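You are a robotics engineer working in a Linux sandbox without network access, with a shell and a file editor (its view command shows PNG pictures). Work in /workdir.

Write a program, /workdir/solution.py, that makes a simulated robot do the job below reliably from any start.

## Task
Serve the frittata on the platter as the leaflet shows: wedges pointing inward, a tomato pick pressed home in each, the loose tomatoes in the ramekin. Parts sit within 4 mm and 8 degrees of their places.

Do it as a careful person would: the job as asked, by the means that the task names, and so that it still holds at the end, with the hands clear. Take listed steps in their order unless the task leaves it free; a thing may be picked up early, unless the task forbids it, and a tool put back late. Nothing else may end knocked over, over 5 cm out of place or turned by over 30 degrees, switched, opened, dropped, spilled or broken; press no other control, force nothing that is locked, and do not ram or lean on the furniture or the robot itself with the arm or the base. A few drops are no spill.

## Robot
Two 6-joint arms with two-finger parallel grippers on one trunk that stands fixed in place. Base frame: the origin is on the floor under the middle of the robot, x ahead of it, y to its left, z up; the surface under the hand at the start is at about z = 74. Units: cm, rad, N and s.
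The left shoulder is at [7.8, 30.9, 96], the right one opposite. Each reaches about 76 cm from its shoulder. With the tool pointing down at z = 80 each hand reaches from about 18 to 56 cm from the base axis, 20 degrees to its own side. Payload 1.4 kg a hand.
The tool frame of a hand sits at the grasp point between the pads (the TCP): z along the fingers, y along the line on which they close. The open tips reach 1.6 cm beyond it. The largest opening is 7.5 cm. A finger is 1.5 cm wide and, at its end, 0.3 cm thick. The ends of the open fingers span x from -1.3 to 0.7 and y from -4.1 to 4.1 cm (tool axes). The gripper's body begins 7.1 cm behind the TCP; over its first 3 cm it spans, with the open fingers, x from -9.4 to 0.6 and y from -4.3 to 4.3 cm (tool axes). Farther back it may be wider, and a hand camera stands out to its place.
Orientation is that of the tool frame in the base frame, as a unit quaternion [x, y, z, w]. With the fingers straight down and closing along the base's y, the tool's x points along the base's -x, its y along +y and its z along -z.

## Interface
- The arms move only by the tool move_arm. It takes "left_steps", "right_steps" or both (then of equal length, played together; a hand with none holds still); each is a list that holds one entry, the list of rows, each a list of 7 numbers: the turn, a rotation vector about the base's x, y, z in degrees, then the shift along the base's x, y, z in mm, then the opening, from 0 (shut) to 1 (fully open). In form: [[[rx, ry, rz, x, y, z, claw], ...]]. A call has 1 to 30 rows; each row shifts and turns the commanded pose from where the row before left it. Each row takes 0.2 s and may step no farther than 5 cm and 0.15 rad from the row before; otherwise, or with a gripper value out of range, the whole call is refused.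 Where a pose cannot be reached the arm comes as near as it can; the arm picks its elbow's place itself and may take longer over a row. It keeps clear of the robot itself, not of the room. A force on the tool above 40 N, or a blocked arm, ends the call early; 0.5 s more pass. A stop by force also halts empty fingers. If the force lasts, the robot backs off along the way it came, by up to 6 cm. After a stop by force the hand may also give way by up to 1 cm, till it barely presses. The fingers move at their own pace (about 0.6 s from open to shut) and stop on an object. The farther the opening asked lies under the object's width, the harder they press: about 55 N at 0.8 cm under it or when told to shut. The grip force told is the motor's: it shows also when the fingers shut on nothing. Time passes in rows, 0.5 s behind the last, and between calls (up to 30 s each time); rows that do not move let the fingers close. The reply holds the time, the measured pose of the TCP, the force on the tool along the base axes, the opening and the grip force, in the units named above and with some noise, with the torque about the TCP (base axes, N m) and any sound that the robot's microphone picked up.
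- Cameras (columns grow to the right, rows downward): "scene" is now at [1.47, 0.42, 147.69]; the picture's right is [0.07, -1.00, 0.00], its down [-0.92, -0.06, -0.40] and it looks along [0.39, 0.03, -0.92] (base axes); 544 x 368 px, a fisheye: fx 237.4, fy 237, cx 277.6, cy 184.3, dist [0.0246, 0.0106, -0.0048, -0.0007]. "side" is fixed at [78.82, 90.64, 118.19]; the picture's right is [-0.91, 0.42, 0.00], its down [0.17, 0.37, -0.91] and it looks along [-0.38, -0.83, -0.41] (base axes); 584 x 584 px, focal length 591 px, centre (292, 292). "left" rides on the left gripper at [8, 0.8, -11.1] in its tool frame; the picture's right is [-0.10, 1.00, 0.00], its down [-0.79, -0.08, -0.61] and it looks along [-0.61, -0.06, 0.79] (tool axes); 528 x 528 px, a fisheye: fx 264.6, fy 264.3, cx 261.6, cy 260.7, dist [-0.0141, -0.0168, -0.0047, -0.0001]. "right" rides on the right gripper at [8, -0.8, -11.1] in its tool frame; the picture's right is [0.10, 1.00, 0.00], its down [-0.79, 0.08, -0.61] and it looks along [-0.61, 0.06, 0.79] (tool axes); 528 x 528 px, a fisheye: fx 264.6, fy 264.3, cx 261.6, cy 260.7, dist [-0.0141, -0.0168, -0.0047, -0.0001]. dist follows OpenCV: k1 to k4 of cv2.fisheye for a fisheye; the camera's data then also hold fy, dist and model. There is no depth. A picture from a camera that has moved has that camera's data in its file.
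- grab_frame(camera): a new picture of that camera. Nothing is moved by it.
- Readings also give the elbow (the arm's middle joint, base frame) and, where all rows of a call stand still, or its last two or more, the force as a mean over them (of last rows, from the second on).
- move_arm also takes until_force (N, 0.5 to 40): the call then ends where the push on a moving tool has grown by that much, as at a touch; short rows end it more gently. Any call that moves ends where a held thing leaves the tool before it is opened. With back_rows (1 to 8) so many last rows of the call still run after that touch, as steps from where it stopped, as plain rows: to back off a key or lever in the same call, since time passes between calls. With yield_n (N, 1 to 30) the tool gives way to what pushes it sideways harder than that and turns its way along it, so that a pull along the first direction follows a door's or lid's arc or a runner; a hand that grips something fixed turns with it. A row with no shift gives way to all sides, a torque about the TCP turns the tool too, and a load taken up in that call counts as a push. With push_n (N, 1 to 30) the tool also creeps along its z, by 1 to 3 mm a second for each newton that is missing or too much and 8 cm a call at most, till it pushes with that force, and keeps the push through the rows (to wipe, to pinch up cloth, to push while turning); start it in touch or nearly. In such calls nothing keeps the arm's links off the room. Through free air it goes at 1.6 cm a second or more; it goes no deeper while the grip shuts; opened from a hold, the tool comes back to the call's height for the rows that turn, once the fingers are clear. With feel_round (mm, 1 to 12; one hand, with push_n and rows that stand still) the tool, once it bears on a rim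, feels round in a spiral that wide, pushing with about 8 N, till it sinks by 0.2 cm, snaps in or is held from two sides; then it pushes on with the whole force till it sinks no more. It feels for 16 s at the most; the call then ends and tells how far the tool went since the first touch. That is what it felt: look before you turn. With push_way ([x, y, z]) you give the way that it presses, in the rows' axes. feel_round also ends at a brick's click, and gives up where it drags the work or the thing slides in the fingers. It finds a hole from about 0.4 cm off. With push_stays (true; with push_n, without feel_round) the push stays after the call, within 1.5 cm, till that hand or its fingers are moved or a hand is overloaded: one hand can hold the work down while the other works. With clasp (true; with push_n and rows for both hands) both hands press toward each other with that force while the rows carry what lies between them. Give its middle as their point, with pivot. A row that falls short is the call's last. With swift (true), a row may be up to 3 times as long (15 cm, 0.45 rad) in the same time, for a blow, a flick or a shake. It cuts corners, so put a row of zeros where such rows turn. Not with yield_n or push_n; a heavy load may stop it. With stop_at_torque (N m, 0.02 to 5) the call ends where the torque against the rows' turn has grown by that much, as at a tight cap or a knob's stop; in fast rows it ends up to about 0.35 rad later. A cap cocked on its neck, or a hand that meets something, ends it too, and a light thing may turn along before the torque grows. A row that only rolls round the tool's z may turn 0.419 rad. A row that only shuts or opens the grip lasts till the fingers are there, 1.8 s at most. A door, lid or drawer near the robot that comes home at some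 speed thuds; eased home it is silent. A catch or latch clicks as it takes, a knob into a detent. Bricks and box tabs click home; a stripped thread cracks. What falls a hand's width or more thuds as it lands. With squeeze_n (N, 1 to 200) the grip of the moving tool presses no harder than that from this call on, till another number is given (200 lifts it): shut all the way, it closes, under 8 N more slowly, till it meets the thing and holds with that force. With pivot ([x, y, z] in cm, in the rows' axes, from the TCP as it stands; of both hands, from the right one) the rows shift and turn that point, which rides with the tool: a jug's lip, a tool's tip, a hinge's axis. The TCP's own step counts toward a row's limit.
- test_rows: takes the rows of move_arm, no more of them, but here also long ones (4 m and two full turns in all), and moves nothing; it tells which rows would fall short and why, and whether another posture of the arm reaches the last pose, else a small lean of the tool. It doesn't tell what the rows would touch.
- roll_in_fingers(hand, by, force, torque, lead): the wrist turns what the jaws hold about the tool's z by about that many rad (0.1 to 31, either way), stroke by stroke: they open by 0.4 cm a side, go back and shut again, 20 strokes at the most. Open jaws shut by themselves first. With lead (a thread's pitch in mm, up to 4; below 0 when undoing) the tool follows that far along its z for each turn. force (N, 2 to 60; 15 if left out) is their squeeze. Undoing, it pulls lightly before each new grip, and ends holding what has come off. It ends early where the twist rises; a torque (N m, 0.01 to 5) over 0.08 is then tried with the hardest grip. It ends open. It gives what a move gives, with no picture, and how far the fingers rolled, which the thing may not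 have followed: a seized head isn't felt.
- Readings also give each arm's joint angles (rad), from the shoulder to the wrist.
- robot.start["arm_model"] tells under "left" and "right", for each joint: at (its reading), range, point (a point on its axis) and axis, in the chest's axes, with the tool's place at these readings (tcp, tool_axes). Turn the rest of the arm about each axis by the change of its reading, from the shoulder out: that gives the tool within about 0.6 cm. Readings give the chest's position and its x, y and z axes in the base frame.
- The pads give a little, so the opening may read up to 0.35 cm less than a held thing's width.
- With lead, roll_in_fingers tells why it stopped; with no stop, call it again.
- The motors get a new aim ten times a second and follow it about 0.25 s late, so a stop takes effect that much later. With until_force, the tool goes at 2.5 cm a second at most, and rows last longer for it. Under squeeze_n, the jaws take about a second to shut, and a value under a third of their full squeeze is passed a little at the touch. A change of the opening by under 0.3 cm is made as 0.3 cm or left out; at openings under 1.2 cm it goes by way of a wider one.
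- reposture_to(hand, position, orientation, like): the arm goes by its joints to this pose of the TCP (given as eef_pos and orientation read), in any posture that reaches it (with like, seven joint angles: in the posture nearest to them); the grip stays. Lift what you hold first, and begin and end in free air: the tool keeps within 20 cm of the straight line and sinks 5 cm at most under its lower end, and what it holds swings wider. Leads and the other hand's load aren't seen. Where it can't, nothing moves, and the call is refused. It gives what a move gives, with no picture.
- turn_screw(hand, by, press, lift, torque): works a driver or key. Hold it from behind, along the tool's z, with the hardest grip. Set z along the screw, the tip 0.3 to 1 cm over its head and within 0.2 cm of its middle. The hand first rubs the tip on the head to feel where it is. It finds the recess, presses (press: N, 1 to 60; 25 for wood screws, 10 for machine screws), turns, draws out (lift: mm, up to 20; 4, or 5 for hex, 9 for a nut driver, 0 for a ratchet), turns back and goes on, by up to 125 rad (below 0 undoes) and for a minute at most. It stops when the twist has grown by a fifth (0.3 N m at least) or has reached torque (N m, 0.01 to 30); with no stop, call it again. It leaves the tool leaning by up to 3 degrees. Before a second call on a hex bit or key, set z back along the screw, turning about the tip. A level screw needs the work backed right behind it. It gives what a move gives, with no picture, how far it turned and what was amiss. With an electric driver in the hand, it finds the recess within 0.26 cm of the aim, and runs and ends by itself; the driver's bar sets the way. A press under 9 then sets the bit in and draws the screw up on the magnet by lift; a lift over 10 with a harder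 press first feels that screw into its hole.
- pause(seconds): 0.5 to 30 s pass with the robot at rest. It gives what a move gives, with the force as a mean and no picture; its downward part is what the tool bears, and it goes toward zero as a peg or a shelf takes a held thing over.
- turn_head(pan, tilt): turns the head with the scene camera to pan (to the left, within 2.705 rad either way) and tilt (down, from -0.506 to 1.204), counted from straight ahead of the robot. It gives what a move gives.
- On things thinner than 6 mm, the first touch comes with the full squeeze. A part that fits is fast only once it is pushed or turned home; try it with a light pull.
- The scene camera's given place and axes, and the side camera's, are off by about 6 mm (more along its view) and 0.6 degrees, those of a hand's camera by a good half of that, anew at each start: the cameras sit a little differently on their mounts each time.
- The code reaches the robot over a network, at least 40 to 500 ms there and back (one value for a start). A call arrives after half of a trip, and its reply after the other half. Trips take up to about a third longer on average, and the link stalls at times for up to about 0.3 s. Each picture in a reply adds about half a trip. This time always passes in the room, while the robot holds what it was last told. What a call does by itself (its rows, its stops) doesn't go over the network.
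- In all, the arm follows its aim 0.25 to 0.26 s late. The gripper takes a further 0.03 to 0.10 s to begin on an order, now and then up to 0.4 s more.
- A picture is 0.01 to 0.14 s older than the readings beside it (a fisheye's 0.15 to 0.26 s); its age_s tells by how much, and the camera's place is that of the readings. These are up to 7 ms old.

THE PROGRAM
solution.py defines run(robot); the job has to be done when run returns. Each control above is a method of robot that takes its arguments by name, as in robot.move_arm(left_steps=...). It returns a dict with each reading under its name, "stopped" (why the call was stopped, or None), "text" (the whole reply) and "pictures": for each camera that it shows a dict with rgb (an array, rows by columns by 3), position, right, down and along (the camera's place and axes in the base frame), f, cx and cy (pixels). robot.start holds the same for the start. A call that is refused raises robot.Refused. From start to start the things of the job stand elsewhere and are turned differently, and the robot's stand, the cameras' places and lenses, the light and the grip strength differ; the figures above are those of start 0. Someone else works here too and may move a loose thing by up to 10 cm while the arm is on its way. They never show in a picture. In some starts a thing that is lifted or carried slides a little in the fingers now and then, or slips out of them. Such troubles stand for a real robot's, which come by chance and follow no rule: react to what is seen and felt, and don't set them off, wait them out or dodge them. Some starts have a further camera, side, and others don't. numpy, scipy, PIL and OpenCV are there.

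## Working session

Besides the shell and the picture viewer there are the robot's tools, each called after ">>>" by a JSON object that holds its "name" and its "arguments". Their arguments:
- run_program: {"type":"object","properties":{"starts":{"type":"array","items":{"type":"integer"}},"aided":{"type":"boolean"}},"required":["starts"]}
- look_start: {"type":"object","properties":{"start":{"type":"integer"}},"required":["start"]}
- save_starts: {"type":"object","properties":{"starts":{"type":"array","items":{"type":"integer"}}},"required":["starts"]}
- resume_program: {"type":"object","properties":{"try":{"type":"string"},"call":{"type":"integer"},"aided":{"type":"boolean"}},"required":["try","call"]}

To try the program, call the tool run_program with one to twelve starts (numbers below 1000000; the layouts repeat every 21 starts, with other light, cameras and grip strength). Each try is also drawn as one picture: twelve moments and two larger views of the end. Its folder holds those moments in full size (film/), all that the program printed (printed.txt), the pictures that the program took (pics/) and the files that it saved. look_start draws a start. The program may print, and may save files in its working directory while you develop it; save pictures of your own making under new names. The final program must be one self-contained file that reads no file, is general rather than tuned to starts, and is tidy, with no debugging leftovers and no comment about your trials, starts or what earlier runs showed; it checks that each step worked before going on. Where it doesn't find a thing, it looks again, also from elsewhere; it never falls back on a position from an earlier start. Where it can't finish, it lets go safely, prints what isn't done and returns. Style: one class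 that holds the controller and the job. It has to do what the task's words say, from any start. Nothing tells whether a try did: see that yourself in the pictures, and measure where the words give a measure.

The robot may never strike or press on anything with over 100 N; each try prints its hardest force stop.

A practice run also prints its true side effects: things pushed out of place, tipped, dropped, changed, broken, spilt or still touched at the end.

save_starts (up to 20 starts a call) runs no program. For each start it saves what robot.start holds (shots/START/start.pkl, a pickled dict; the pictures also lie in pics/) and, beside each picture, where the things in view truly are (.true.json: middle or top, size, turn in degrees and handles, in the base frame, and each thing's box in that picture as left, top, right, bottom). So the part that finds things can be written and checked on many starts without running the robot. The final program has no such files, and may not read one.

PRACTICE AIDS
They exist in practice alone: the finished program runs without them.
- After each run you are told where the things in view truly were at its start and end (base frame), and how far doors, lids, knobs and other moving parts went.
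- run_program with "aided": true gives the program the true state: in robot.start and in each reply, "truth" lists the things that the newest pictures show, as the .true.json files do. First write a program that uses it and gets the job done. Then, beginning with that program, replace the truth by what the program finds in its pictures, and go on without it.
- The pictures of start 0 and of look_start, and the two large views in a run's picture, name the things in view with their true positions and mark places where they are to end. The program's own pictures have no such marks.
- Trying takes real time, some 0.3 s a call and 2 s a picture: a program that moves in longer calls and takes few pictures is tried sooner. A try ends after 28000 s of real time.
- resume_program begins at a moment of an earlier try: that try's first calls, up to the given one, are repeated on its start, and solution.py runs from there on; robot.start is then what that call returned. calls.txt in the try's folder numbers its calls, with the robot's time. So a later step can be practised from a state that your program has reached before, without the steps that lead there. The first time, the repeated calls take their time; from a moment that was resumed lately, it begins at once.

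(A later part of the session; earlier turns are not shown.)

```bash
cd /workdir && cat src/b_wfind.py src/c_room.py
```

```text
# ---------------------------------------------------------------- finding things

CELL = 0.4
MAP = np.stack(np.meshgrid(np.arange(20, 90, CELL), np.arange(-64, 74, CELL), [TABLE], indexing="ij"), -1)[:, :, 0]
COUNTS = {"platter": 1, "board": 1, "holder": 1, "tray": 1, "ramekin": 1, "tomato": 4, "wedge": 6, "pick": 6}
FIXTURES = ("platter", "board", "holder", "tray")
# The heights above the table at which the origin of a thing lies when it rests flat.
RESTS = {"ramekin": (0, FLOOR), "tomato": (1.19, 1.19 + FLOOR, 1.59 + FLOOR), "pick": (1.19,), "wedge": (1.3, 1.3 + FLOOR, 2.5)}
LEAST_MATCH = {"wedge": 0.72, "tomato": 0.7, "ramekin": 0.6}
ON_ITS_SIDE = about(0, np.pi / 2) @ about(2, deg(15.6))
YAWS = about(2, deg(np.arange(0, 360, 10)))
# How a kind is searched for: the levels at which the views are merged, the heights of its origin, its rotations.
SEARCHES = {
    "platter": ((1.0,), (0,), YAWS[:1]), "ramekin": ((1.0, 2.6), (0,), YAWS[:1]), "board": ((1.1,), (0,), YAWS[:18]),
    "holder": ((2.3,), (0,), YAWS[:18]), "tray": ((0.5,), (0,), YAWS[:18]),
    "tomato": ((1.2, 2.0, 2.8, 3.6), (1.2, 2.0, 2.8), YAWS[:1]),
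    "wedge": ((0.7, 1.9, 3.1, 4.3), (1.3, 2.5), np.concatenate([YAWS, YAWS @ ON_ITS_SIDE])),
}


def tie(thing, tilt, yaw, aside, height, anchor=None):
    """Says how well the pose of a thing is known."""
    thing.anchor = thing.pose if anchor is None else anchor
    thing.hold = np.diag(np.array([tilt, tilt, yaw, aside, aside, height]) ** -2.0)
    return thing


def make_thing(kind, frame):
    thing = Record(kind=kind, parts=SHAPES[kind], pose=frame, match=0.0, shown=0, due=0, sides=0, home=False, tries=0, laid_aside=False)
    return tie(thing, *{"wedge": (0.2, 0.3, 2, 0.8), "pick": (0.3, 0.3, 2, 0.8), "tomato": (0.01, 0.01, 2, 0.8),
                        "ramekin": (0.03, 0.01, 2, 0.4)}.get(kind, (0.002, 0.2, 3, 0.02)))


def let_rest(thing, height=0.8):
    """Ties a thing to the surface under it if it seems to lie flat on it, and else loosely to its height."""
    rests = TABLE + np.array(RESTS.get(thing.kind, [0]))
    rest = rests[np.argmin(np.abs(rests - thing.pose[2, 3]))]
    rolls = thing.kind in ("tomato", "pick")
    tilt, yaw = {"tomato": (0.001, 0.001), "ramekin": (0.05, 0.001), "platter": (0.05, 0.001)}.get(thing.kind, (0.3, 0.3))
    near = abs(rest - max(thing.pose[2, 3], rests[0])) < (0.4 if thing.kind == "ramekin" else 0.22)
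    if near and (rolls or thing.pose[2, 2] > np.cos(deg(4))):
        level = rot(thing.pose) if rolls else about(2, heading(thing.pose[:3, 0]))
        return tie(thing, tilt if rolls else 0.003, yaw, 2, 0.03, pose(level, [*thing.pose[:2, 3], rest]))
    return tie(thing, tilt, yaw, 2, height)


def fall(thing):
    """How far a tomato falls when it is let go; all else is set down."""
    rests = TABLE + np.array(RESTS["tomato"])
    return thing.pose[2, 3] - rests[rests < thing.pose[2, 3] + 0.3].max(initial=rests[0]) if thing.kind == "tomato" else 0


def table_colour(views):
    """The colour of the table in one camera; most of the near half of the map is bare."""
    colours = []
    for view in views:
        pixels, seen = in_sight(view, MAP[5:105:3, 50:290:3])
        colours.append(sample(view.colour, pixels[seen]))
    return np.median(np.concatenate(colours), 0)


def shares(views, points, tint, blockers=()):
    """The share of the views that show a tint at each point; near and steep views count most."""
    total, weights = 0, 1e-4
    for view in views:
        pixels, seen = in_sight(view, points, blockers)
        away, colour = points - pos(view.eye), sample(view.colour, pixels) - view.arm.table
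        weight = seen * (np.abs(away[..., 2]) + 2) / norm(away) ** 2
        total, weights = total + weight * np.interp(colour @ TINTS[tint], RAMPS[tint], (0, 1)), weights + weight
    return total / weights


def likely_poses(layers, kind, rotations, heights):
    """Poses at which a shape fills a volume of shares, with little around it: clusters of rivals, best first."""
    part = SHAPES[kind][0]
    steps = CELL * np.arange(-int(part.size / CELL) - 4, int(part.size / CELL) + 5)
    patch = np.stack(np.meshgrid(steps, steps, [0], indexing="ij"), -1)[:, :, 0]
    frames, scores = [], []
    for rotation, height in itertools.product(rotations, heights):
        local = np.array([patch + (level - height) * UP for level in layers]) @ rotation
        depth = (local @ part.planes[:, :3].T + part.planes[:, 3]).max(-1)
        inside, around = (depth < 0) & (depth > -3), (depth > 0.2) & (depth < 1.3)
        around &= (np.array(list(layers)) > height + (part.points @ rotation[2]).min())[:, None, None]
        if inside.any():
            kernels = inside / inside.sum() - 0.8 * around / around.sum()
            scores.append(sum(cv2.filter2D(share, -1, kernel, borderType=cv2.BORDER_CONSTANT) for share, kernel in zip(layers.values(), kernels)))
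            frames.append(pose(rotation, height * UP))
    scores, frames = np.array(scores), np.array(frames)
    best = scores.max(0)
    tops = np.argwhere((best == ndimage.maximum_filter(best, 7)) & (best > 0.1))
    clusters = []
    for i, j in sorted(tops, key=lambda top: -best[tuple(top)]):
        window = np.s_[max(i - 5, 0):i + 6, max(j - 5, 0):j + 6]
        local = scores[:, window[0], window[1]].reshape(len(frames), -1)
        rivals = []
        for k in np.argsort(-local.max(1)):
            frame = shifted(frames[k], MAP[window].reshape(-1, 3)[local[k].argmax()])
            if local[k].max() < 0.75 * best[i, j] or len(rivals) == 4:
                break
            if all(norm(twist_to(frame, rival) * [2, 2, 2, 0.6, 0.6, 1]) > 1 for rival in rivals):
                rivals.append(frame)
        clusters.append(rivals)
    return clusters


def pick_through(views, centre, blockers=()):
    """The pose of a pick with its tomato here that best explains the green around it, and how green that is."""
    yaw, rise = grid(deg(np.arange(0, 360, 10)), deg([-90, -65, -40, -15, 10, 35, 60, 90]))
    frames = pose(about(2, yaw) @ about(1, np.pi / 2 - rise), centre)
    slices = apply(frames, np.vstack([ring(1.1, -1.55, 12), ring(0.5, -1.8, 4)]))
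    green = shares(views, slices, "green", [*blockers, (SHAPES["tomato"][0], frames[0])]).mean(-1)
    return frames[green.argmax()], green.max()


def fitted(views, kind, frames, others):
    """The thing that fits the views best, from these first guesses at its pose."""
    rivals = []
    for frame in frames:
        rivals.append(make_thing(kind, frame))
        if kind in FIXTURES:
            adjust(views, rivals[-1:], (6, 4), others, reach=24)
        adjust(views, rivals[-1:], (4, 2, 1.2), others, reach=6)
        if rivals[-1].match > 0.8:
            break
    return max(rivals, key=lambda thing: thing.match * thing.shown ** 0.25)


def candidates(views, kind):
    """Clusters of poses at which the views suggest a thing of this kind."""
    levels, heights, rotations = SEARCHES[kind]
    layers = {level: shares(views, MAP + level * UP, SHAPES[kind][0].tint).astype(np.float32) for level in levels}
    return likely_poses(layers, kind, rotations, heights)


def find_things(views, known):
    """The things in the views that are not among the known ones."""
    things = list(known)
    for kinds in (("ramekin",), ("wedge",), ("board",), ("holder",), ("tray",), ("tomato", "pick")):
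        clusters = candidates(views, kinds[0]) if any(missing(things, kind) for kind in kinds) else []
        for rivals in clusters[:40]:
            if any(missing(things, kind) for kind in kinds) and not taken(things, kinds[0], rivals[0]):
                thing = fitted(views, kinds[0], rivals, things)
                if "pick" in kinds:
                    frame, green = pick_through(views, pos(thing.pose), parts_of(things))
                    thing = fitted(views, "pick", [frame], things) if green > 0.35 else thing
                if missing(things, thing.kind) and plausible(views, thing, things):
                    things.append(let_rest(thing))
    return things[len(known):]


def missing(things, kind):
    return COUNTS[kind] - sum(thing.kind == kind or (kind == "pick" and pierced(thing)) for thing in things)


def taken(things, kind, frame):
    """Whether a thing of this kind would lie in one of the things."""
    middle = apply(frame, [SHAPES[kind][0].middle])
    size, round_thing = SHAPES[kind][0].size, kind in ("tomato", "pick")
    return any(distance_to(thing, middle)[0] < (0.9 if round_thing else 0.2)
               or (thing.kind == kind and norm(pos(thing.pose) - pos(frame)) < 0.6 * size)
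               for thing in things if round_thing or thing.kind not in ("tomato", "pick"))


def plausible(views, thing, others):
    """Whether a fitted thing lies on the edges, is filled with its tint and has a place of its own."""
    part = thing.parts[0]
    inner = apply(thing.pose, part.middle + 0.75 * (part.points - part.middle))
    filled = shares(views, inner, part.tint, parts_of(others)).mean() if thing.kind in ("wedge", "tomato") else 1
    return (thing.match > LEAST_MATCH.get(thing.kind, 0.5) and thing.sides > 1 and filled > 0.55
            and -0.5 < apply(thing.pose, part.points)[:, 2].min() - TABLE < 4 and not taken(others, thing.kind, thing.pose))


def align_ribs(views, platter, others):
    """Turns the model of the platter onto its ribs, which show as light strips between dark lines. Faint ones tell only of a large turn."""
    turns = deg(np.arange(-31, 31.1, 0.5))
    rib, radius = grid(np.arange(6) * SECTOR, np.arange(6.0, 13.5))
    tops, aside = radius[:, None] * polar(turns[:, None] + rib) + 1.2 * UP, 0.4 * polar(turns[:, None] + rib + np.pi / 2)
    contrast = 0
    for view in views:
        pixels, seen = in_sight(view, apply(platter.pose, np.array([tops, tops + aside, tops - aside])), parts_of(others))
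        middle, left, right = sample(view.colour, pixels)[..., 2]
        contrast += (np.clip(2 * np.minimum(middle - left, middle - right), -0.1, 0.4) * seen.all(0)).sum(1)
    (found,), (strength,) = peaks(contrast[None], turns)
    if strength > 3 or (strength > 1 and abs(found) > deg(4.5)):
        platter.pose = platter.pose @ pose(about(2, found), np.zeros(3))


def hole_depth(views, wedge, others):
    """How much darker than its surroundings the spot of the hole is on the wedge's top; 0 if no view shows it."""
    spots = HOLE + np.vstack([[0, 0, 0], ring(0.13, 0, 6)])[:, None] + np.vstack([[0, 0, 0], ring(0.55, 0, 8)])
    total, weights = 0, 0.02
    for view in views:
        pixels, seen = in_sight(view, apply(wedge.pose, spots), parts_of(others))
        light, away = sample(view.colour, pixels)[..., 2], pos(view.eye) - apply(wedge.pose, HOLE)
        weight = seen.all() * max(unit(away) @ wedge.pose[:3, 2] - 0.25, 0) * (20 / norm(away)) ** 2
        total, weights = total + weight * (np.percentile(light[:, 1:], 25, axis=1) - light[:, 0]).max(), weights + weight
    return total / weights


def among(thing, things):
    return any(thing is other for other in things)


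def but(things, *left_out):
    return [thing for thing in things if not among(thing, left_out)]


def hold_still(thing, loose, leeway=0.1):
    """Ties a thing to its pose, so that a single view moves it across the line of sight but not along it."""
    if loose:
        return let_rest(thing, min(4 * leeway, 0.8))
    if thing.kind in FIXTURES:
        return tie(thing, 0.001, 0.001, leeway, 0.01, let_rest(thing).anchor)
    return tie(thing, 0.2 * leeway, 0.2 * leeway, leeway, 0.05)


def make_out(views, things, arms):
    """Adds what the views show to the things; the better the things are known, the better the arms' flaws are."""
    if missing(things, "platter"):
        for rivals in candidates(views, "platter")[:1]:
            things.insert(0, make_thing("platter", rivals[0]))
    adjust(views, things[:1], (6, 4, 2.5, 1.5), things[1:], reach=30, arms=arms)
    for _ in range(4):
        new = find_things(views, things)
        things += new
        rough = [thing for thing in things if thing.kind in FIXTURES[1:]]
        for widths in (2, 1.2, 1), (1,):
            adjust(views, [let_rest(thing) for thing in but(things, *rough)], widths, rough, arms=arms)
        adjust(views, rough, (3, 2, 1.2), but(things, *rough), reach=6)
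        if not new or not any(missing(things, kind) for kind in COUNTS):
            break


def vanished(thing, things):
    """Whether the last fit of a known thing had it in sight and did not find it, or found one of the others."""
    if thing.kind not in FIXTURES and taken(but(things, thing), thing.kind, thing.pose):
        return True
    return thing.due > 16 and thing.match < 0.6 * LEAST_MATCH.get(thing.kind, 0.6)


def clearly_seen(thing):
    return thing.shown > 14 and thing.match > 0.8 * LEAST_MATCH.get(thing.kind, 0.6)


def still_there(views, things):
    """Those of the things that the views show where they were."""
    for thing in things:
        adjust(views, [hold_still(thing, not thing.home)], (3, 1.5), but(things, thing), reach=6)
    return [thing for thing in things if not vanished(thing, things)]


# ---------------------------------------------------------------- obstacles

TALL = 30.0
BODY_MIDDLE, BODY_HALF = np.array([0.0, 0.0, 80.0]), np.array([18.0, 46.5, 9.0])


def unknown_heights():
    """What is taken for granted before the survey: the room above the middle of the table is free."""
    return np.where((MAP[..., 0] > 72) | (MAP[..., 1] < -43.5), TALL, 8.0)


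def strangeness(view, things):
    """For each pixel, from 0 to 1: how unlike wood its colour is, and the same with dark patches counted in."""
    yellow, red, light = np.moveaxis(view.colour - view.arm.table, -1, 0)
    coloured = np.max([-yellow / 0.14, -red / 0.07, (yellow - np.maximum(red, 0)) / 0.2, red / 0.35], 0)
    dark = cv2.morphologyEx(light, cv2.MORPH_BLACKHAT, np.ones((35, 35))) / 0.4
    known = np.zeros(light.shape, np.uint8)
    for part, frame in parts_of(things):
        cv2.fillPoly(known, [np.int32(project(view, apply(frame, outline(part, apply(inverse(frame), pos(view.eye)))[0])))], 1)
    return np.clip(2 * np.dstack([coloured, np.maximum(coloured, dark)]) - 1.3, 0, 1) * (1 - cv2.dilate(known, np.ones((5, 5))))[..., None]


def map_heights(views, things):
    """The height of whatever else stands on the table: up to where many views see bare wood through it."""
    heights, left = np.zeros(MAP.shape[:2] + (2,)), np.ones(MAP.shape[:2], bool)
    for part, frame in parts_of(things):
        spots = (apply(frame, part.points) - MAP[0, 0])[:, 1::-1] / CELL
        left &= cv2.fillConvexPoly(np.zeros(left.shape), cv2.convexHull(np.int32(spots.round())), 1) == 0
    left = np.dstack([ndimage.binary_erosion(left, iterations=2, border_value=1)] * 2)
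    blockers = parts_of(thing for thing in things if thing.kind in ("ramekin", "wedge"))
    images = [strangeness(view, things) for view in views]
    for level in np.r_[0.8:8:0.8, 9:TALL:2]:
        cells = left[..., 1].copy()
        points, covered, total, weights = MAP[cells] + level * UP, 0, 0, 1e-4
        for view, image in zip(views, images):
            pixels, seen = in_sight(view, points, blockers)
            weight = (seen / norm(points - pos(view.eye)))[:, None]
            total, weights = total + weight * sample(image, pixels), weights + weight
            covered += in_sight(view, points)[1][:, None]
        left[cells] &= np.where(covered > 1, total > 0.6 * weights, unknown_heights()[cells][:, None] > level)
        left = ndimage.binary_opening(left, np.ones((2, 2, 1)))
        heights[left] = level + (0.8 if level < 8 else 2)
    # The robot's own body shows behind the map's near edge. What is merely dark and flat is a shadow.
    heights[:10] = heights[10]
    return np.where(heights[..., 1] > 3.5, heights[..., 1], heights[..., 0])


def distance_field(heights):
    """The distance to the nearest obstacle, up to 7 cm, in layers above the table."""
    flat = np.array([cv2.distanceTransform((heights <= z).astype(np.uint8), cv2.DIST_L2, 5) for z in np.arange(0, TALL, CELL)])
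    flat = np.clip((flat - 1) * CELL, -CELL, 7)
    field = flat.copy()
    for i in range(1, int(7 / CELL)):
        field[i:] = np.minimum(field[i:], np.hypot(flat[:-i], (i - 0.5) * CELL))
    return np.moveaxis(field, 0, -1)


def room_around(scene, points):
    """The distance from points to the mapped obstacles, the robot's body, the things and the table.

    The table's top is known best of all, so it counts as a little farther off than it is.
    """
    flat = points.reshape(-1, 3)
    room = ndimage.map_coordinates(scene.field, ((flat - MAP[0, 0]) / CELL).T, order=1, mode="nearest")
    room = np.minimum(room, np.maximum(2 * (flat[:, 2] - TABLE) + 0.1, -1))
    room = np.minimum(room, (np.abs(flat - BODY_MIDDLE) - BODY_HALF).max(1) - 1.5)
    low = np.flatnonzero(flat[:, 2] < TABLE + 13)
    for thing in scene.things:
        span = max(norm(part.middle) + part.size for part in thing.parts) + 4
        near = low[norm(flat[low] - pos(thing.pose)) < span]
        room[near] = np.minimum(room[near], distance_to(thing, flat[near]))
    return room.reshape(points.shape[:-1])


def clearance(scene, arm, q, gap, load=None):
    """For each posture, the least room around the hand, the links and the points of a load, given in the tool's frame.

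    The other arm counts as parked.
    """
    tools, (links, radii) = tool_pose(arm, q), link_spheres(arm, q)
    points, radii = [hand_points(tools, gap), links], np.r_[HAND[:, 3], radii]
    if load is not None:
        points, radii = points + [apply(tools, load)], np.r_[radii, np.zeros(len(load))]
    return np.minimum((room_around(scene, np.concatenate(points, -2)) - radii).min(-1), apart(arm_spheres(arm, q), arm.rival) - 6.5)


def apart(spheres, other_spheres):
    (mine, my_radii), (theirs, their_radii) = spheres, other_spheres
    return (norm(mine[..., :, None, :] - theirs[..., None, :, :]) - my_radii[:, None] - their_radii).min((-1, -2))
```

```bash
cd /workdir && sed -n 345,417p src/a_geometry.py; cat src/d_plan.py
```

```text
    rows = []
    for z in np.r_[1.6:-1:-0.5, -1.5:-7:-1.0]:
        front, back, thick = (np.interp(-z, -FINGER[:, 0], FINGER[:, i]) for i in (1, 2, 3))
        for x in np.linspace(back, front, 2 + int((front - back) / (0.8 if z > -1 else 1.5))):
            rows += [(x, side * y, z, 0 if z > -1 else 0.15, side) for side in (1, -1) for y in (0, thick)]
    rows += [(x, y, z, 1.2, 0) for x, y, z in zip(*grid(np.linspace(-8.4, -0.2, 6), np.linspace(-3.5, 3.5, 5), [-7.4, -9.3]))]
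    rows += [(-4.4, 0, z, 3.6, 0) for z in (-11.5, -14, -16.5)] + [(x, 0, -12, 1.2, 0) for x in (0, 2, 4, 6)]
    return np.array(rows + [(8.9, y, -12, 1.7, 0) for y in (-0.8, 0.8)])


HAND = hand_spheres()


def hand_points(tool, gap):
    return apply(tool, HAND[:, :3] + np.multiply.outer(np.multiply.outer(gap, HAND[:, 4] / 2), [0, 1, 0]))


def true_angles(arm, reading=None, way=None):
    reading, way = (arm.reading, arm.way) if reading is None else (reading, way)
    return reading + joint_flaws(arm.flaws, joint_loads(arm, reading), way) + arm.slack


def true_pose(arm):
    return tool_pose(arm, true_angles(arm))


def hand_parts(tool, gap):
    fingers = [(part, tool @ pose(np.eye(3), [0, side * gap / 2, 0])) for side, part in FINGER_PARTS]
    return fingers + [(part, tool) for part in PALM_PARTS]


def link_spheres(arm, q):
    """Centres and radii of spheres that fill the arm's links."""
    shoulder, elbow, end, wrist, _ = skeleton(arm, q)
    spans = [(shoulder, elbow, (0.4, 0.6, 0.8, 1.0), 5.0), (elbow, end, (0.2, 0.4, 0.6, 0.8), 4.8), (end, wrist, (0, 0.6), 4.2)]
    return (np.stack([a + t * (b - a) for a, b, steps, _ in spans for t in steps], -2),
            np.array([radius for _, _, steps, radius in spans for _ in steps]))


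def arm_spheres(arm, q):
    """A coarse hull of a whole arm, to keep the two arms apart."""
    links, radii = link_spheres(arm, q)
    hand = [[-4.4, 0, -14], [-4.2, 0, -7], [-1, 0, -1], [7, 0, -12]]
    return np.concatenate([links, apply(tool_pose(arm, q), hand)], -2), np.r_[radii, 5, 7.5, 5, 4]


def distance_to(thing, points):
    """Signed distance from points to a thing, good up to a few cm."""
    local = apply(inverse(thing.pose), points)
    if thing.kind in SECTIONS:
        flat, out = np.c_[norm(local[:, :2]), local[:, 2]], []
        for r0, z0, r1, z1, thick in SECTIONS[thing.kind]:
            offset, span = flat - [r0, z0], np.array([r1 - r0, z1 - z0])
            out.append(norm(offset - np.outer(np.clip(offset @ span / (span @ span), 0, 1), span)) - thick)
        if thing.kind == "platter":
            aside = flat[:, 0] * np.sin(wrap(heading(local), SECTOR))
            out.append(norm(np.c_[aside, flat[:, 0] - np.clip(flat[:, 0], 4, 14), np.maximum(flat[:, 1] - 0.95, 0)]) - 0.25)
        return np.min(out, 0)
    return np.min([norm(local - part.middle) - part.radius if part.radius
                   else (local @ part.planes[:, :3].T + part.planes[:, 3]).max(1) for part in thing.parts], 0)


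def parts_of(things):
    return [(part, thing.pose) for thing in things for part in thing.parts]


def corners(thing):
    return np.vstack([part.points for part in thing.parts])


def pierced(thing):
    return len(thing.parts) == len(PIERCED_WEDGE)



# ---------------------------------------------------------------- planning

HOVER = 4.5
PAD = np.array([0.05, 0.0, 1.0])
FINGERTIP = np.array([0.2, 0.0, 1.3])
TILTS = deg(np.r_[-45:30:7.5, 30:66:4])
FLIPS = np.array([0, np.pi])
RIM_GAP = 2.0


def strain(arm, q):
    """What speaks against postures for coming near a joint's stop or the end of the reach; infinite beyond it.

    A plan that is made with an empty hand keeps some room for how the grasp turns out.
    """
    room = joint_room(arm, q) + 0.05 * bool(arm.load)
    return np.where(room < 0, np.inf, 12 * np.maximum(0.25 - room, 0) ** 2 + 5 * np.maximum(0.8 - q[..., 2], 0) ** 2)


def crowding(room):
    return np.where(room < 0.05, np.inf, 6 * np.maximum(0.8 - room, 0) ** 2)


def raised(arm, tool, height):
    """The pose from which the hand comes down to this one. A wedge comes tip first, past the ramekin's flaring rim."""
    if not arm.load:
        return backed(tool, height)
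    return shifted(tool, height * (UP + 0.2 * (arm.load.kind == "wedge") * rot(tool) @ arm.held[:3, 0]))


def entry_strain(arm, tools):
    return strain(arm, joint_angles(arm, tools)) + 0.3 * strain(arm, joint_angles(arm, backed(tools, HOVER)))


def entry_room(scene, arm, tools, gaps):
    """The least room around the hand on its way down to these poses."""
    return np.min([clearance(scene, arm, joint_angles(arm, backed(tools, height)), gaps) + 0.15 * height
                   for height in (0, 1, 2.5)], 0)


def without(scene, *things):
    return Record(things=but(scene.things, *things), field=scene.field, lane=scene.lane)


def cheapest(costs, surcharge, patience=2000):
    """The index and the total of the best choice, where the surcharge is too slow to be reckoned for all."""
    order = np.argsort(costs)[:min(np.isfinite(costs).sum(), patience)]
    best, least = None, np.inf
    for first in range(0, len(order), 100):
        chunk = order[first:first + 100]
        if costs[chunk[0]] >= least - 0.05:
            break
        totals = costs[chunk] + surcharge(chunk)
        if totals.min() < least:
            best, least = chunk[totals.argmin()], totals.min()
    return best, least


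def on_its_side(thing):
    return thing.kind == "wedge" and abs(thing.pose[2, 2]) < 0.6


def tip_angle(held):
    """How far a held pick's tip points from the fingers' way toward the camera."""
    return np.arctan2(-held[..., 0, 2], -held[..., 2, 2])


def pinches_slice(held):
    """Whether fingers that close on a pick's tomato would meet the slice under it first."""
    x, y, z = np.moveaxis(apply(held, ring(1.33, -1.28, 24)), -1, 0)
    front, back = (np.interp(-z, -FINGER[:, 0], FINGER[:, i]) for i in (1, 2))
    return ((np.abs(y) > 1.1) & (z < 1.7) & (x < front + 0.1) & (x > back - 0.1)).any(-1)


def grasps(thing):
    """Poses of the tool that take hold of a thing, the openings to come with, and what speaks against each."""
    at, banks = pos(thing.pose), deg(np.arange(-32, 33, 8))
    if thing.kind == "ramekin":
        around, flip, skew, bank, tilt = grid(deg(np.arange(0, 360, 15)), FLIPS, deg([-30, -15, 0, 15, 30]), 2 * banks[2:-2], TILTS)
        seats = pose(about(2, around) @ about(0, deg(-15)), at + 3.8 * polar(around + np.pi / 2) + 2.2 * UP)
        gaps, costs = np.full(len(tilt), 2.6), (skew / 0.3) ** 2 + (bank / 0.25) ** 2
    elif on_its_side(thing):
        flip, skew, bank, tilt = grid(FLIPS, deg([-12, 0, 12]), banks[1:-1], TILTS)
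        seats = pose(about(2, heading(thing.pose[:3, 2]) + np.pi / 2), apply(thing.pose, [1.6, 0, 0]))
        gaps, costs = np.full(len(tilt), 4.4), (skew / 0.25) ** 2 + (bank / 0.22) ** 2
    elif thing.kind == "wedge":
        along, rise, spare, flip, skew, bank, tilt = grid([0.6, 1.4, 2.3], [0, 0.4], [1.4, 2.3], FLIPS, deg([-12, 0, 12]), banks[1:-1], TILTS)
        # The fingers bear on the tapered sides with that edge of theirs which is nearest to the wide end.
        edges = apply(placed(tool_rotation(flip, 0 * bank, tilt), PAD, (rise - 0.1)[:, None] * UP), FINGER_EDGES)
        high, low = (np.where(edges[..., 2] < level, edges[..., 0], -9).max(1) for level in (1.1, 0.1))
        seats = thing.pose @ pose(np.eye(3), np.c_[along - high, 0 * along, rise - 0.1])
        gaps = 2.85 + 0.56 * along + spare
        costs = (skew / 0.25) ** 2 + (bank / 0.22) ** 2 + (along - 1.4) ** 2 + rise + 2 * (high - low) ** 2
    elif thing.kind == "tomato":
        rise, gaps, flip, skew, bank, tilt = grid([0, 0.2, 0.35], [3.1, 3.9], FLIPS, deg(np.arange(-90, 90, 10)), banks, TILTS)
        seats, costs = pose(np.eye(3), at + rise[:, None] * UP), (bank / 0.4) ** 2 + (rise / 0.25) ** 2
    else:
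        along, rise, narrow, flip, skew, bank, tilt = grid([0, 0.3, -2.9], [0, 0.25], [0, 0.8], FLIPS, deg(np.arange(-40, 41, 10)), banks, TILTS)
        seats = pose(about(2, heading(thing.pose[:3, 2])), at + np.outer(along, thing.pose[:3, 2]) + rise[:, None] * UP)
        gaps, costs = np.where(along < 0, 2.3, 4.0) - narrow, (bank / 0.4) ** 2 + (rise / 0.25) ** 2 + np.where(along < 0, 6, along)
    tools = seats @ placed(tool_rotation(flip + skew, bank, tilt), PAD, np.zeros(3))
    if thing.kind == "pick":
        held = inverse(tools) @ thing.pose
        costs = costs + np.where(along < 0, (held[:, 1, 2] / 0.4) ** 2, (held[:, 1, 2] / 0.25) ** 2 + 2 * pinches_slice(held))
    return Record(tools=tools, gaps=gaps, costs=costs + 0.5 * (tilt - 0.25) ** 2)


def plan_grasp(scene, arm, thing, places=None):
    """The best grasp from which the thing can go to one of the places; with none given, a pick is to be pivoted."""
    options = grasps(thing)
    costs = options.costs + entry_strain(arm, options.tools)
    able = np.isfinite(costs)
    tools, gaps, costs = options.tools[able], options.gaps[able], costs[able]
    holds, ends = inverse(thing.pose) @ tools, tools.copy()
    if places:
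        onward = np.full(len(tools), np.inf)
        for frame, cost in zip(places.frames, places.costs):
            totals = cost + strain(arm, joint_angles(arm, frame @ holds))
            ends[totals < onward], onward = frame @ holds[totals < onward], np.minimum(onward, totals)
        costs = costs + onward
    elif thing.kind == "pick":
        held = inverse(holds)
        costs[(tip_angle(held) < deg(40)) | (np.abs(held[:, 1, 2]) > 0.3) | (norm(pos(held) - PAD) > 0.6)] = np.inf

    def surcharge(k):
        after = crowding(entry_room(without(scene, thing), arm, ends[k], gaps[k]) + 0.1) if places else 0
        return crowding(entry_room(scene, arm, tools[k], gaps[k])) + after

    best, cost = cheapest(costs, surcharge)
    return None if best is None else Record(arm=arm, thing=thing, tool=tools[best], gap=gaps[best], cost=cost)


def plan_release(scene, arm, places):
    """The best of the places for what the hand holds, and how wide to open there."""
    choice, spare = grid(np.arange(len(places.frames)), [1.8, 1.2, 0.7])
    tools = places.frames[choice] @ inverse(arm.held)
    costs = places.costs[choice] + entry_strain(arm, tools) + 0.5 * (1.8 - spare) ** 2
    costs += 0.7 * np.abs(joint_angles(arm, shifted(tools, HOVER * UP)) - arm.reading).max(1)
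    best, cost = cheapest(costs, lambda k: crowding(entry_room(scene, arm, tools[k], arm.gap + spare[k]) + 0.1))
    return None if best is None else Record(frame=places.frames[choice[best]], gap=arm.gap + spare[best], cost=cost)


def on_platter(platter, angle, radius, height):
    return platter.pose @ pose(about(2, angle), radius * polar(angle) + height * UP)


def slots(platter):
    return on_platter(platter, (np.arange(6) + 0.5) * SECTOR, WEDGE_PLACE, FLOOR + 1.3)


def nearest_slot(platter, wedge):
    return min(slots(platter), key=lambda slot: norm(pos(slot) - pos(wedge.pose)))


def ramekin_places(platter):
    return Record(frames=on_platter(platter, deg(np.arange(0.0, 360, 10)), 0, FLOOR), costs=np.zeros(36))


def tomato_places(arm, platter, ramekin, tomatoes):
    """Places in the ramekin beside the tomatoes there: the leaflet's square, from the far side, and as low as can be."""
    angle, drop = grid(deg(np.arange(0, 360, 15)), [0.1, 0.5, 0.9, 1.3, 1.8])
    spots = pos(ramekin.pose) + 1.75 * polar(angle + heading(platter.pose[:3, 0])) + (1.58 + drop[:, None]) * UP
    costs = 0.6 * drop ** 2 + 2 * np.sin(2 * angle) ** 2 - 0.15 * (norm(spots[:, :2] - arm.base[:2]) - norm(pos(ramekin.pose)[:2] - arm.base[:2]))
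    for tomato in tomatoes:
        away = spots - pos(tomato.pose)
        costs += np.where(norm(away) < 2.4, np.inf, 4 * np.maximum(2.5 - norm(away[:, :2]), 0) ** 2)
    spot, yaw, bank, tilt = grid(np.flatnonzero(np.isfinite(costs)), deg(np.arange(-60, 61, 20)), deg([-15, 0, 15]), deg(np.arange(10, 46, 7)))
    rotations = tool_rotation(heading(pos(ramekin.pose) - arm.base) + yaw, bank, tilt)
    return Record(frames=pose(rotations @ rot(arm.held), spots[spot]), costs=costs[spot] + bank ** 2)


def levelled(thing):
    """The rotation nearest to the thing's in which it lies at rest."""
    axis = thing.pose[:3, 2]
    if thing.kind == "pick":
        return turn_between(axis, polar(heading(axis)) - 0.08 * UP) @ rot(thing.pose)
    if on_its_side(thing):
        faces = SHAPES["wedge"][0].planes[:, :3] @ rot(thing.pose).T
        return turn_between(faces[faces[:, 2].argmin()], -UP) @ rot(thing.pose)
    return turn_between(axis, UP * np.sign(axis[2])) @ rot(thing.pose)


def spare_places(scene, arm, user, thing, count=3):
    """Free places on the table where an arm can lay a thing so that it is handy for the arm that is to use it."""
    x, y = grid(np.arange(27, 56, 2.0), np.arange(-44, 50, 2.0))
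    spots, scene = np.c_[x, y, TABLE + 0 * x], without(scene, thing)
    room = room_around(scene, spots[:, None] + np.vstack([ring(0, 2, 1), ring(2.8, 2, 8), ring(5.5, 2, 16)])).min(1)
    costs = np.where(room < 1.5, np.inf, 0.5 * (4.1 - room) ** 2) + 0.02 * norm(spots - pos(thing.pose))
    for base, weight in (arm.base, 0.3), (user.base, 1.5):
        costs += weight * (np.maximum(np.abs(norm(spots[:, :2] - base[:2]) - 38) - 4, 0) / 4) ** 2
    costs += np.interp(norm(spots[:, None] - scene.lane).min(1) - RIM, [6, 6.5, 8, 10], [200, 4, 1, 0])
    best = np.argsort(costs)[:4 * count:4]
    spot, yaw, askew = grid(best, deg(np.arange(0, 360, 15)), [0, 1])
    rotations = about(2, yaw) @ np.array([levelled(thing), rot(thing.pose)])[askew]
    frames = pose(rotations, spots[spot] + (0.03 - (rotations[:, 2] @ corners(thing).T).min(1))[:, None] * UP)
    # A wedge that lies crosswise can be taken from either end; a pick is best taken from beyond its tip.
    outward = heading(spots[spot] - user.base)
    off = {"wedge": wrap(heading(rotations[:, :, 1]) - outward, np.pi), "pick": wrap(heading(rotations[:, :, 2]) - outward)}.get(thing.kind, 0)
    return Record(frames=frames, costs=costs[spot] - costs[best[0]] + 2 * off ** 2 + 8 * askew)


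def plan_shove(scene, arm, wedge):
    """A push with the shut fingertips that topples a wedge off its side, or swings its tip round to where it can be taken."""
    if on_its_side(wedge):
        up = np.sign(wedge.pose[2, 1])
        after = wedge.pose @ pose(about(0, up * np.pi / 2), [0, -1.0 * up, -3.1])
        pushes = [([2.6, 1.3 * up, 3.0], [2.6, 1.3 * up, -2.2], pose(about(2, heading(after[:3, 0])), pos(after)))]
    else:
        pushes = [([-2.6, 2.6 * side, 0.1], [-2.6, -2.8 * side, 0.1], wedge.pose @ placed(about(2, side * deg(35)), [2.7, 0, 0], [2.7, 0, 0]))
                  for side in (1, -1)]
    yaw, bank, tilt = grid(heading(pos(wedge.pose) - arm.base) + deg(np.arange(-90, 91, 15)), deg([-30, -15, 0, 15, 30]), TILTS)
    plans = []
    for start, end, after in pushes:
        starts, ends = (placed(tool_rotation(yaw, bank, tilt), FINGERTIP, apply(wedge.pose, point)) for point in (start, end))
        off = wrap(heading(after[:3, 0]) - heading(pos(after) - arm.base), np.pi)
        costs = entry_strain(arm, starts) + entry_strain(arm, ends) + bank ** 2 + 0.5 * tilt ** 2 + 2 * off ** 2
        best, cost = cheapest(costs, lambda k: crowding(entry_room(scene, arm, starts[k], 0.0))
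                              + crowding(entry_room(without(scene, wedge), arm, ends[k], 0.0)))
        if best is not None:
            plans.append(Record(start=starts[best], end=ends[best], after=after, cost=cost))
    return min(plans, key=lambda plan: plan.cost, default=None)


def workplace(scene, arms, platter):
    """A place for the platter at which both arms reach all over it."""
    spots = np.stack(grid(np.arange(41.5, 50, 0.5), platter.pose[1, 3] + np.arange(-3, 3.1, 0.5), [TABLE]), -1)
    fixed = without(scene, platter, *(thing for thing in scene.things if thing.kind not in FIXTURES))
    room = room_around(fixed, spots[:, None] + ring(RIM, 1, 48)).min(1)
    costs = 8 * np.maximum(2 - room, 0) ** 2 + 0.02 * sum(norm(spots - arm.base) ** 2 for arm in arms)
    return spots[costs.argmin()]


def plan_slide(scene, arm, platter, way):
    """The best pinch on the near rim with which a hand can draw or push the platter along a way."""
    off, flip, lean, tilt = grid(deg(np.arange(-12, 13, 3)), FLIPS, deg([10, 20, 30]), deg(np.arange(-40, 41, 10)))
    around = heading(-np.sign(way[0]) * way) + off
    seats = pose(about(2, around - np.pi / 2) @ about(0, -lean), pos(platter.pose) + 14.12 * polar(around) + 1.03 * UP)
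    tools = seats @ placed(tool_rotation(flip, 0 * flip, tilt), FINGERTIP, np.zeros(3))
    costs = entry_strain(arm, tools) + entry_strain(arm, shifted(tools, way)) + 3 * (lean - 0.45) ** 2 + tilt ** 2 + 20 * off ** 2
    around_it = without(scene, platter, *(thing for thing in scene.things if rides(platter, thing)))
    best, cost = cheapest(costs, lambda k: crowding(0.15 + np.minimum(entry_room(scene, arm, tools[k], RIM_GAP),
                                                                      entry_room(around_it, arm, shifted(tools[k], way), RIM_GAP))))
    return None if best is None else Record(arm=arm, tool=tools[best], cost=cost)


PEG = np.array([0.1, 0.0, 0.7])
PEG_RADIUS = 3.1
# A pick is turned in the fingers until its tip leans by this much from their way.
TIP_ANGLE = deg(41)


def peg_poses(tool, held, rotation, angles, backs=0.0):
    """Poses of the helping hand whose shut fingertips lie across the stick of a held pick at these angles, or so far short of it."""
    angles, backs = np.broadcast_arrays(np.atleast_1d(angles), backs)
    offsets = PEG_RADIUS * np.stack([np.sin(angles), np.full(len(angles), -held[1, 2]), np.cos(angles)], -1)
    return placed(rotation, PEG + np.outer(backs, UP), apply(tool, pos(held) + offsets))


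def plan_pivot(scene, arm, helper):
    """Where the two hands meet to turn a pick: the holding hand's pose and the helping hand's rotation."""
    spots = np.stack(grid(np.arange(34, 45, 2), np.arange(-16, 1, 2), TABLE + np.arange(10, 20)), -1)
    yaw = heading(spots - helper.base)
    tools = placed(tool_rotation(yaw + np.pi / 2, 0 * yaw, deg(10) + 0 * yaw), PAD, spots)
    rotations = about(2, yaw) @ about(1, deg(-65)) @ about(2, -np.pi / 2) @ DOWNWARD
    pegs = joint_angles(helper, np.array([peg_poses(tool, arm.held, rotation, deg([150, 90, 30])) for tool, rotation in zip(tools, rotations)]))
    q = joint_angles(arm, tools)
    costs = strain(arm, q) + strain(helper, pegs).max(1) + 0.15 * spots[:, 2] + 0.004 * norm(spots[:, :2] - [41, -6]) ** 2
    swept = PAD + np.vstack([ring(4, 0, 12)[:, [0, 2, 1]]])
    best, _ = cheapest(costs, lambda k: crowding(np.minimum(clearance(scene, arm, q[k], arm.gap, swept),
                                                            clearance(scene, helper, pegs[k], 0.0).min(1)) - 1.5))
    if best is None:
        raise RuntimeError("no room to turn the pick")
    return tools[best], rotations[best]


def pick_places(wedge, held):
    """Poses of a held pick that stands pressed home in a wedge."""
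    upright = turn_between(held[:3, 2], UP) @ rot(held)
    return Record(frames=pose(about(2, deg(np.arange(0, 360, 6))) @ upright, apply(wedge.pose, PICK_SEAT)), costs=np.zeros(60))


def off_midline(thing, held):
    """How far the middle of a held thing, where the pads touch it, lies to one side of the tool's axis."""
    axis = {"wedge": held[:3, 0], "pick": held[:3, 2]}.get(thing.kind, np.zeros(3))
    return held[1, 3] + axis[1] * (axis @ (PAD - pos(held)))


def centred(arm, thing, held):
    """The pose of a thing in the hand, kept near the middle between the fingers, where good pictures have shown that to be."""
    aside = off_midline(thing, held) - np.median(arm.midlines)
    return held if thing.kind == "ramekin" else shifted(held, [0, np.clip(aside, -0.08, 0.08) - aside, 0])


def load_points(arm):
    """The corners of what the hand holds, in the tool's frame."""
    if arm.load:
        return apply(arm.held, np.vstack([part.points[::1 + len(part.points) // 20] for part in arm.load.parts]))
    return None


def detours(arm, start, goal):
    """Lists of postures that end at the goal: the direct way first, then higher ones and ones nearer to the robot."""
    def lifted(q, up, back):
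        return joint_angles(arm, shifted(tool_pose(arm, q), up * UP - back * polar(q[0])))

    yield [goal]
    for up, back in ((3, 0), (6, 0), (6, 6), (12, 4), (16, 14)):
        yield [lifted((start + goal) / 2, up, back), goal]
        yield [lifted(start, up, back), lifted(goal, up, back), goal]
        yield [lifted(start, up, back), lifted((start + goal) / 2, up + 3, back + 8), lifted(goal, up, back), goal]


def viewpoint(scene, arm, point, earlier=(), wanted=UP, distances=(6, 10)):
    """A posture from which the hand's camera looks at a point, from another side than the earlier views did."""
    yaw, bank, tilt, aside, ahead = grid(heading(point - arm.base) + deg(np.arange(-100, 101, 20)), deg([-30, -15, 0, 15, 30]),
                                         deg(np.arange(-30, 46, 15)), [2.5, 7], distances)
    tools = placed(tool_rotation(yaw, bank, tilt), np.c_[aside, 0 * aside, ahead], point)
    q, sights = joint_angles(arm, tools), unit(pos(tools @ arm.seat) - point)
    costs = 4 * (1 - sights @ wanted) + 0.3 * np.abs(q - arm.reading).max(1) + 0.05 * ahead + strain(arm, q)
    for view in earlier:
        costs += 3 * np.exp(-(norm(sights - unit(pos(view.eye) - point)) / 0.45) ** 2)
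    best, _ = cheapest(costs, lambda k: crowding(clearance(scene, arm, q[k], FULL_GAP, load_points(arm)) - 1.2))
    if best is None:
        raise RuntimeError("no place to look from")
    return q[best]


def in_place(things, platter, thing, tolerance):
    """Whether a thing is where the leaflet shows it."""
    served = [other for other in things if other.home]
    if thing.kind == "tomato":
        spots = [apply(inverse(other.pose), pos(thing.pose)) for other in served if other.kind == "ramekin"]
        return any(norm(spot[:2]) < 2.8 and spot[2] < 2.6 for spot in spots)
    if thing.kind == "pick":
        return False
    # The ramekin is centred by its ring as soon as it stands on the floor.
    places, tolerance = (slots(platter), tolerance) if thing.kind == "wedge" else (ramekin_places(platter).frames, 0.45)
    errors = np.array([twist_to(place, thing.pose) for place in places])
    return bool(((norm(errors[:, 3:5]) < tolerance) & (np.abs(errors[:, 5]) < 0.4) & (norm(errors[:, :3]) < deg(6))).any())


def rides(platter, thing):
    return thing is not platter and norm(apply(inverse(platter.pose) @ thing.pose, corners(thing))[:, :2]).max() < RIM


def in_the_way(thing, lane, margin):
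    """Whether a thing lies where the platter would be at one of these places."""
    return norm((apply(thing.pose, corners(thing))[:, None] - lane)[..., :2]).min() < RIM + margin
```

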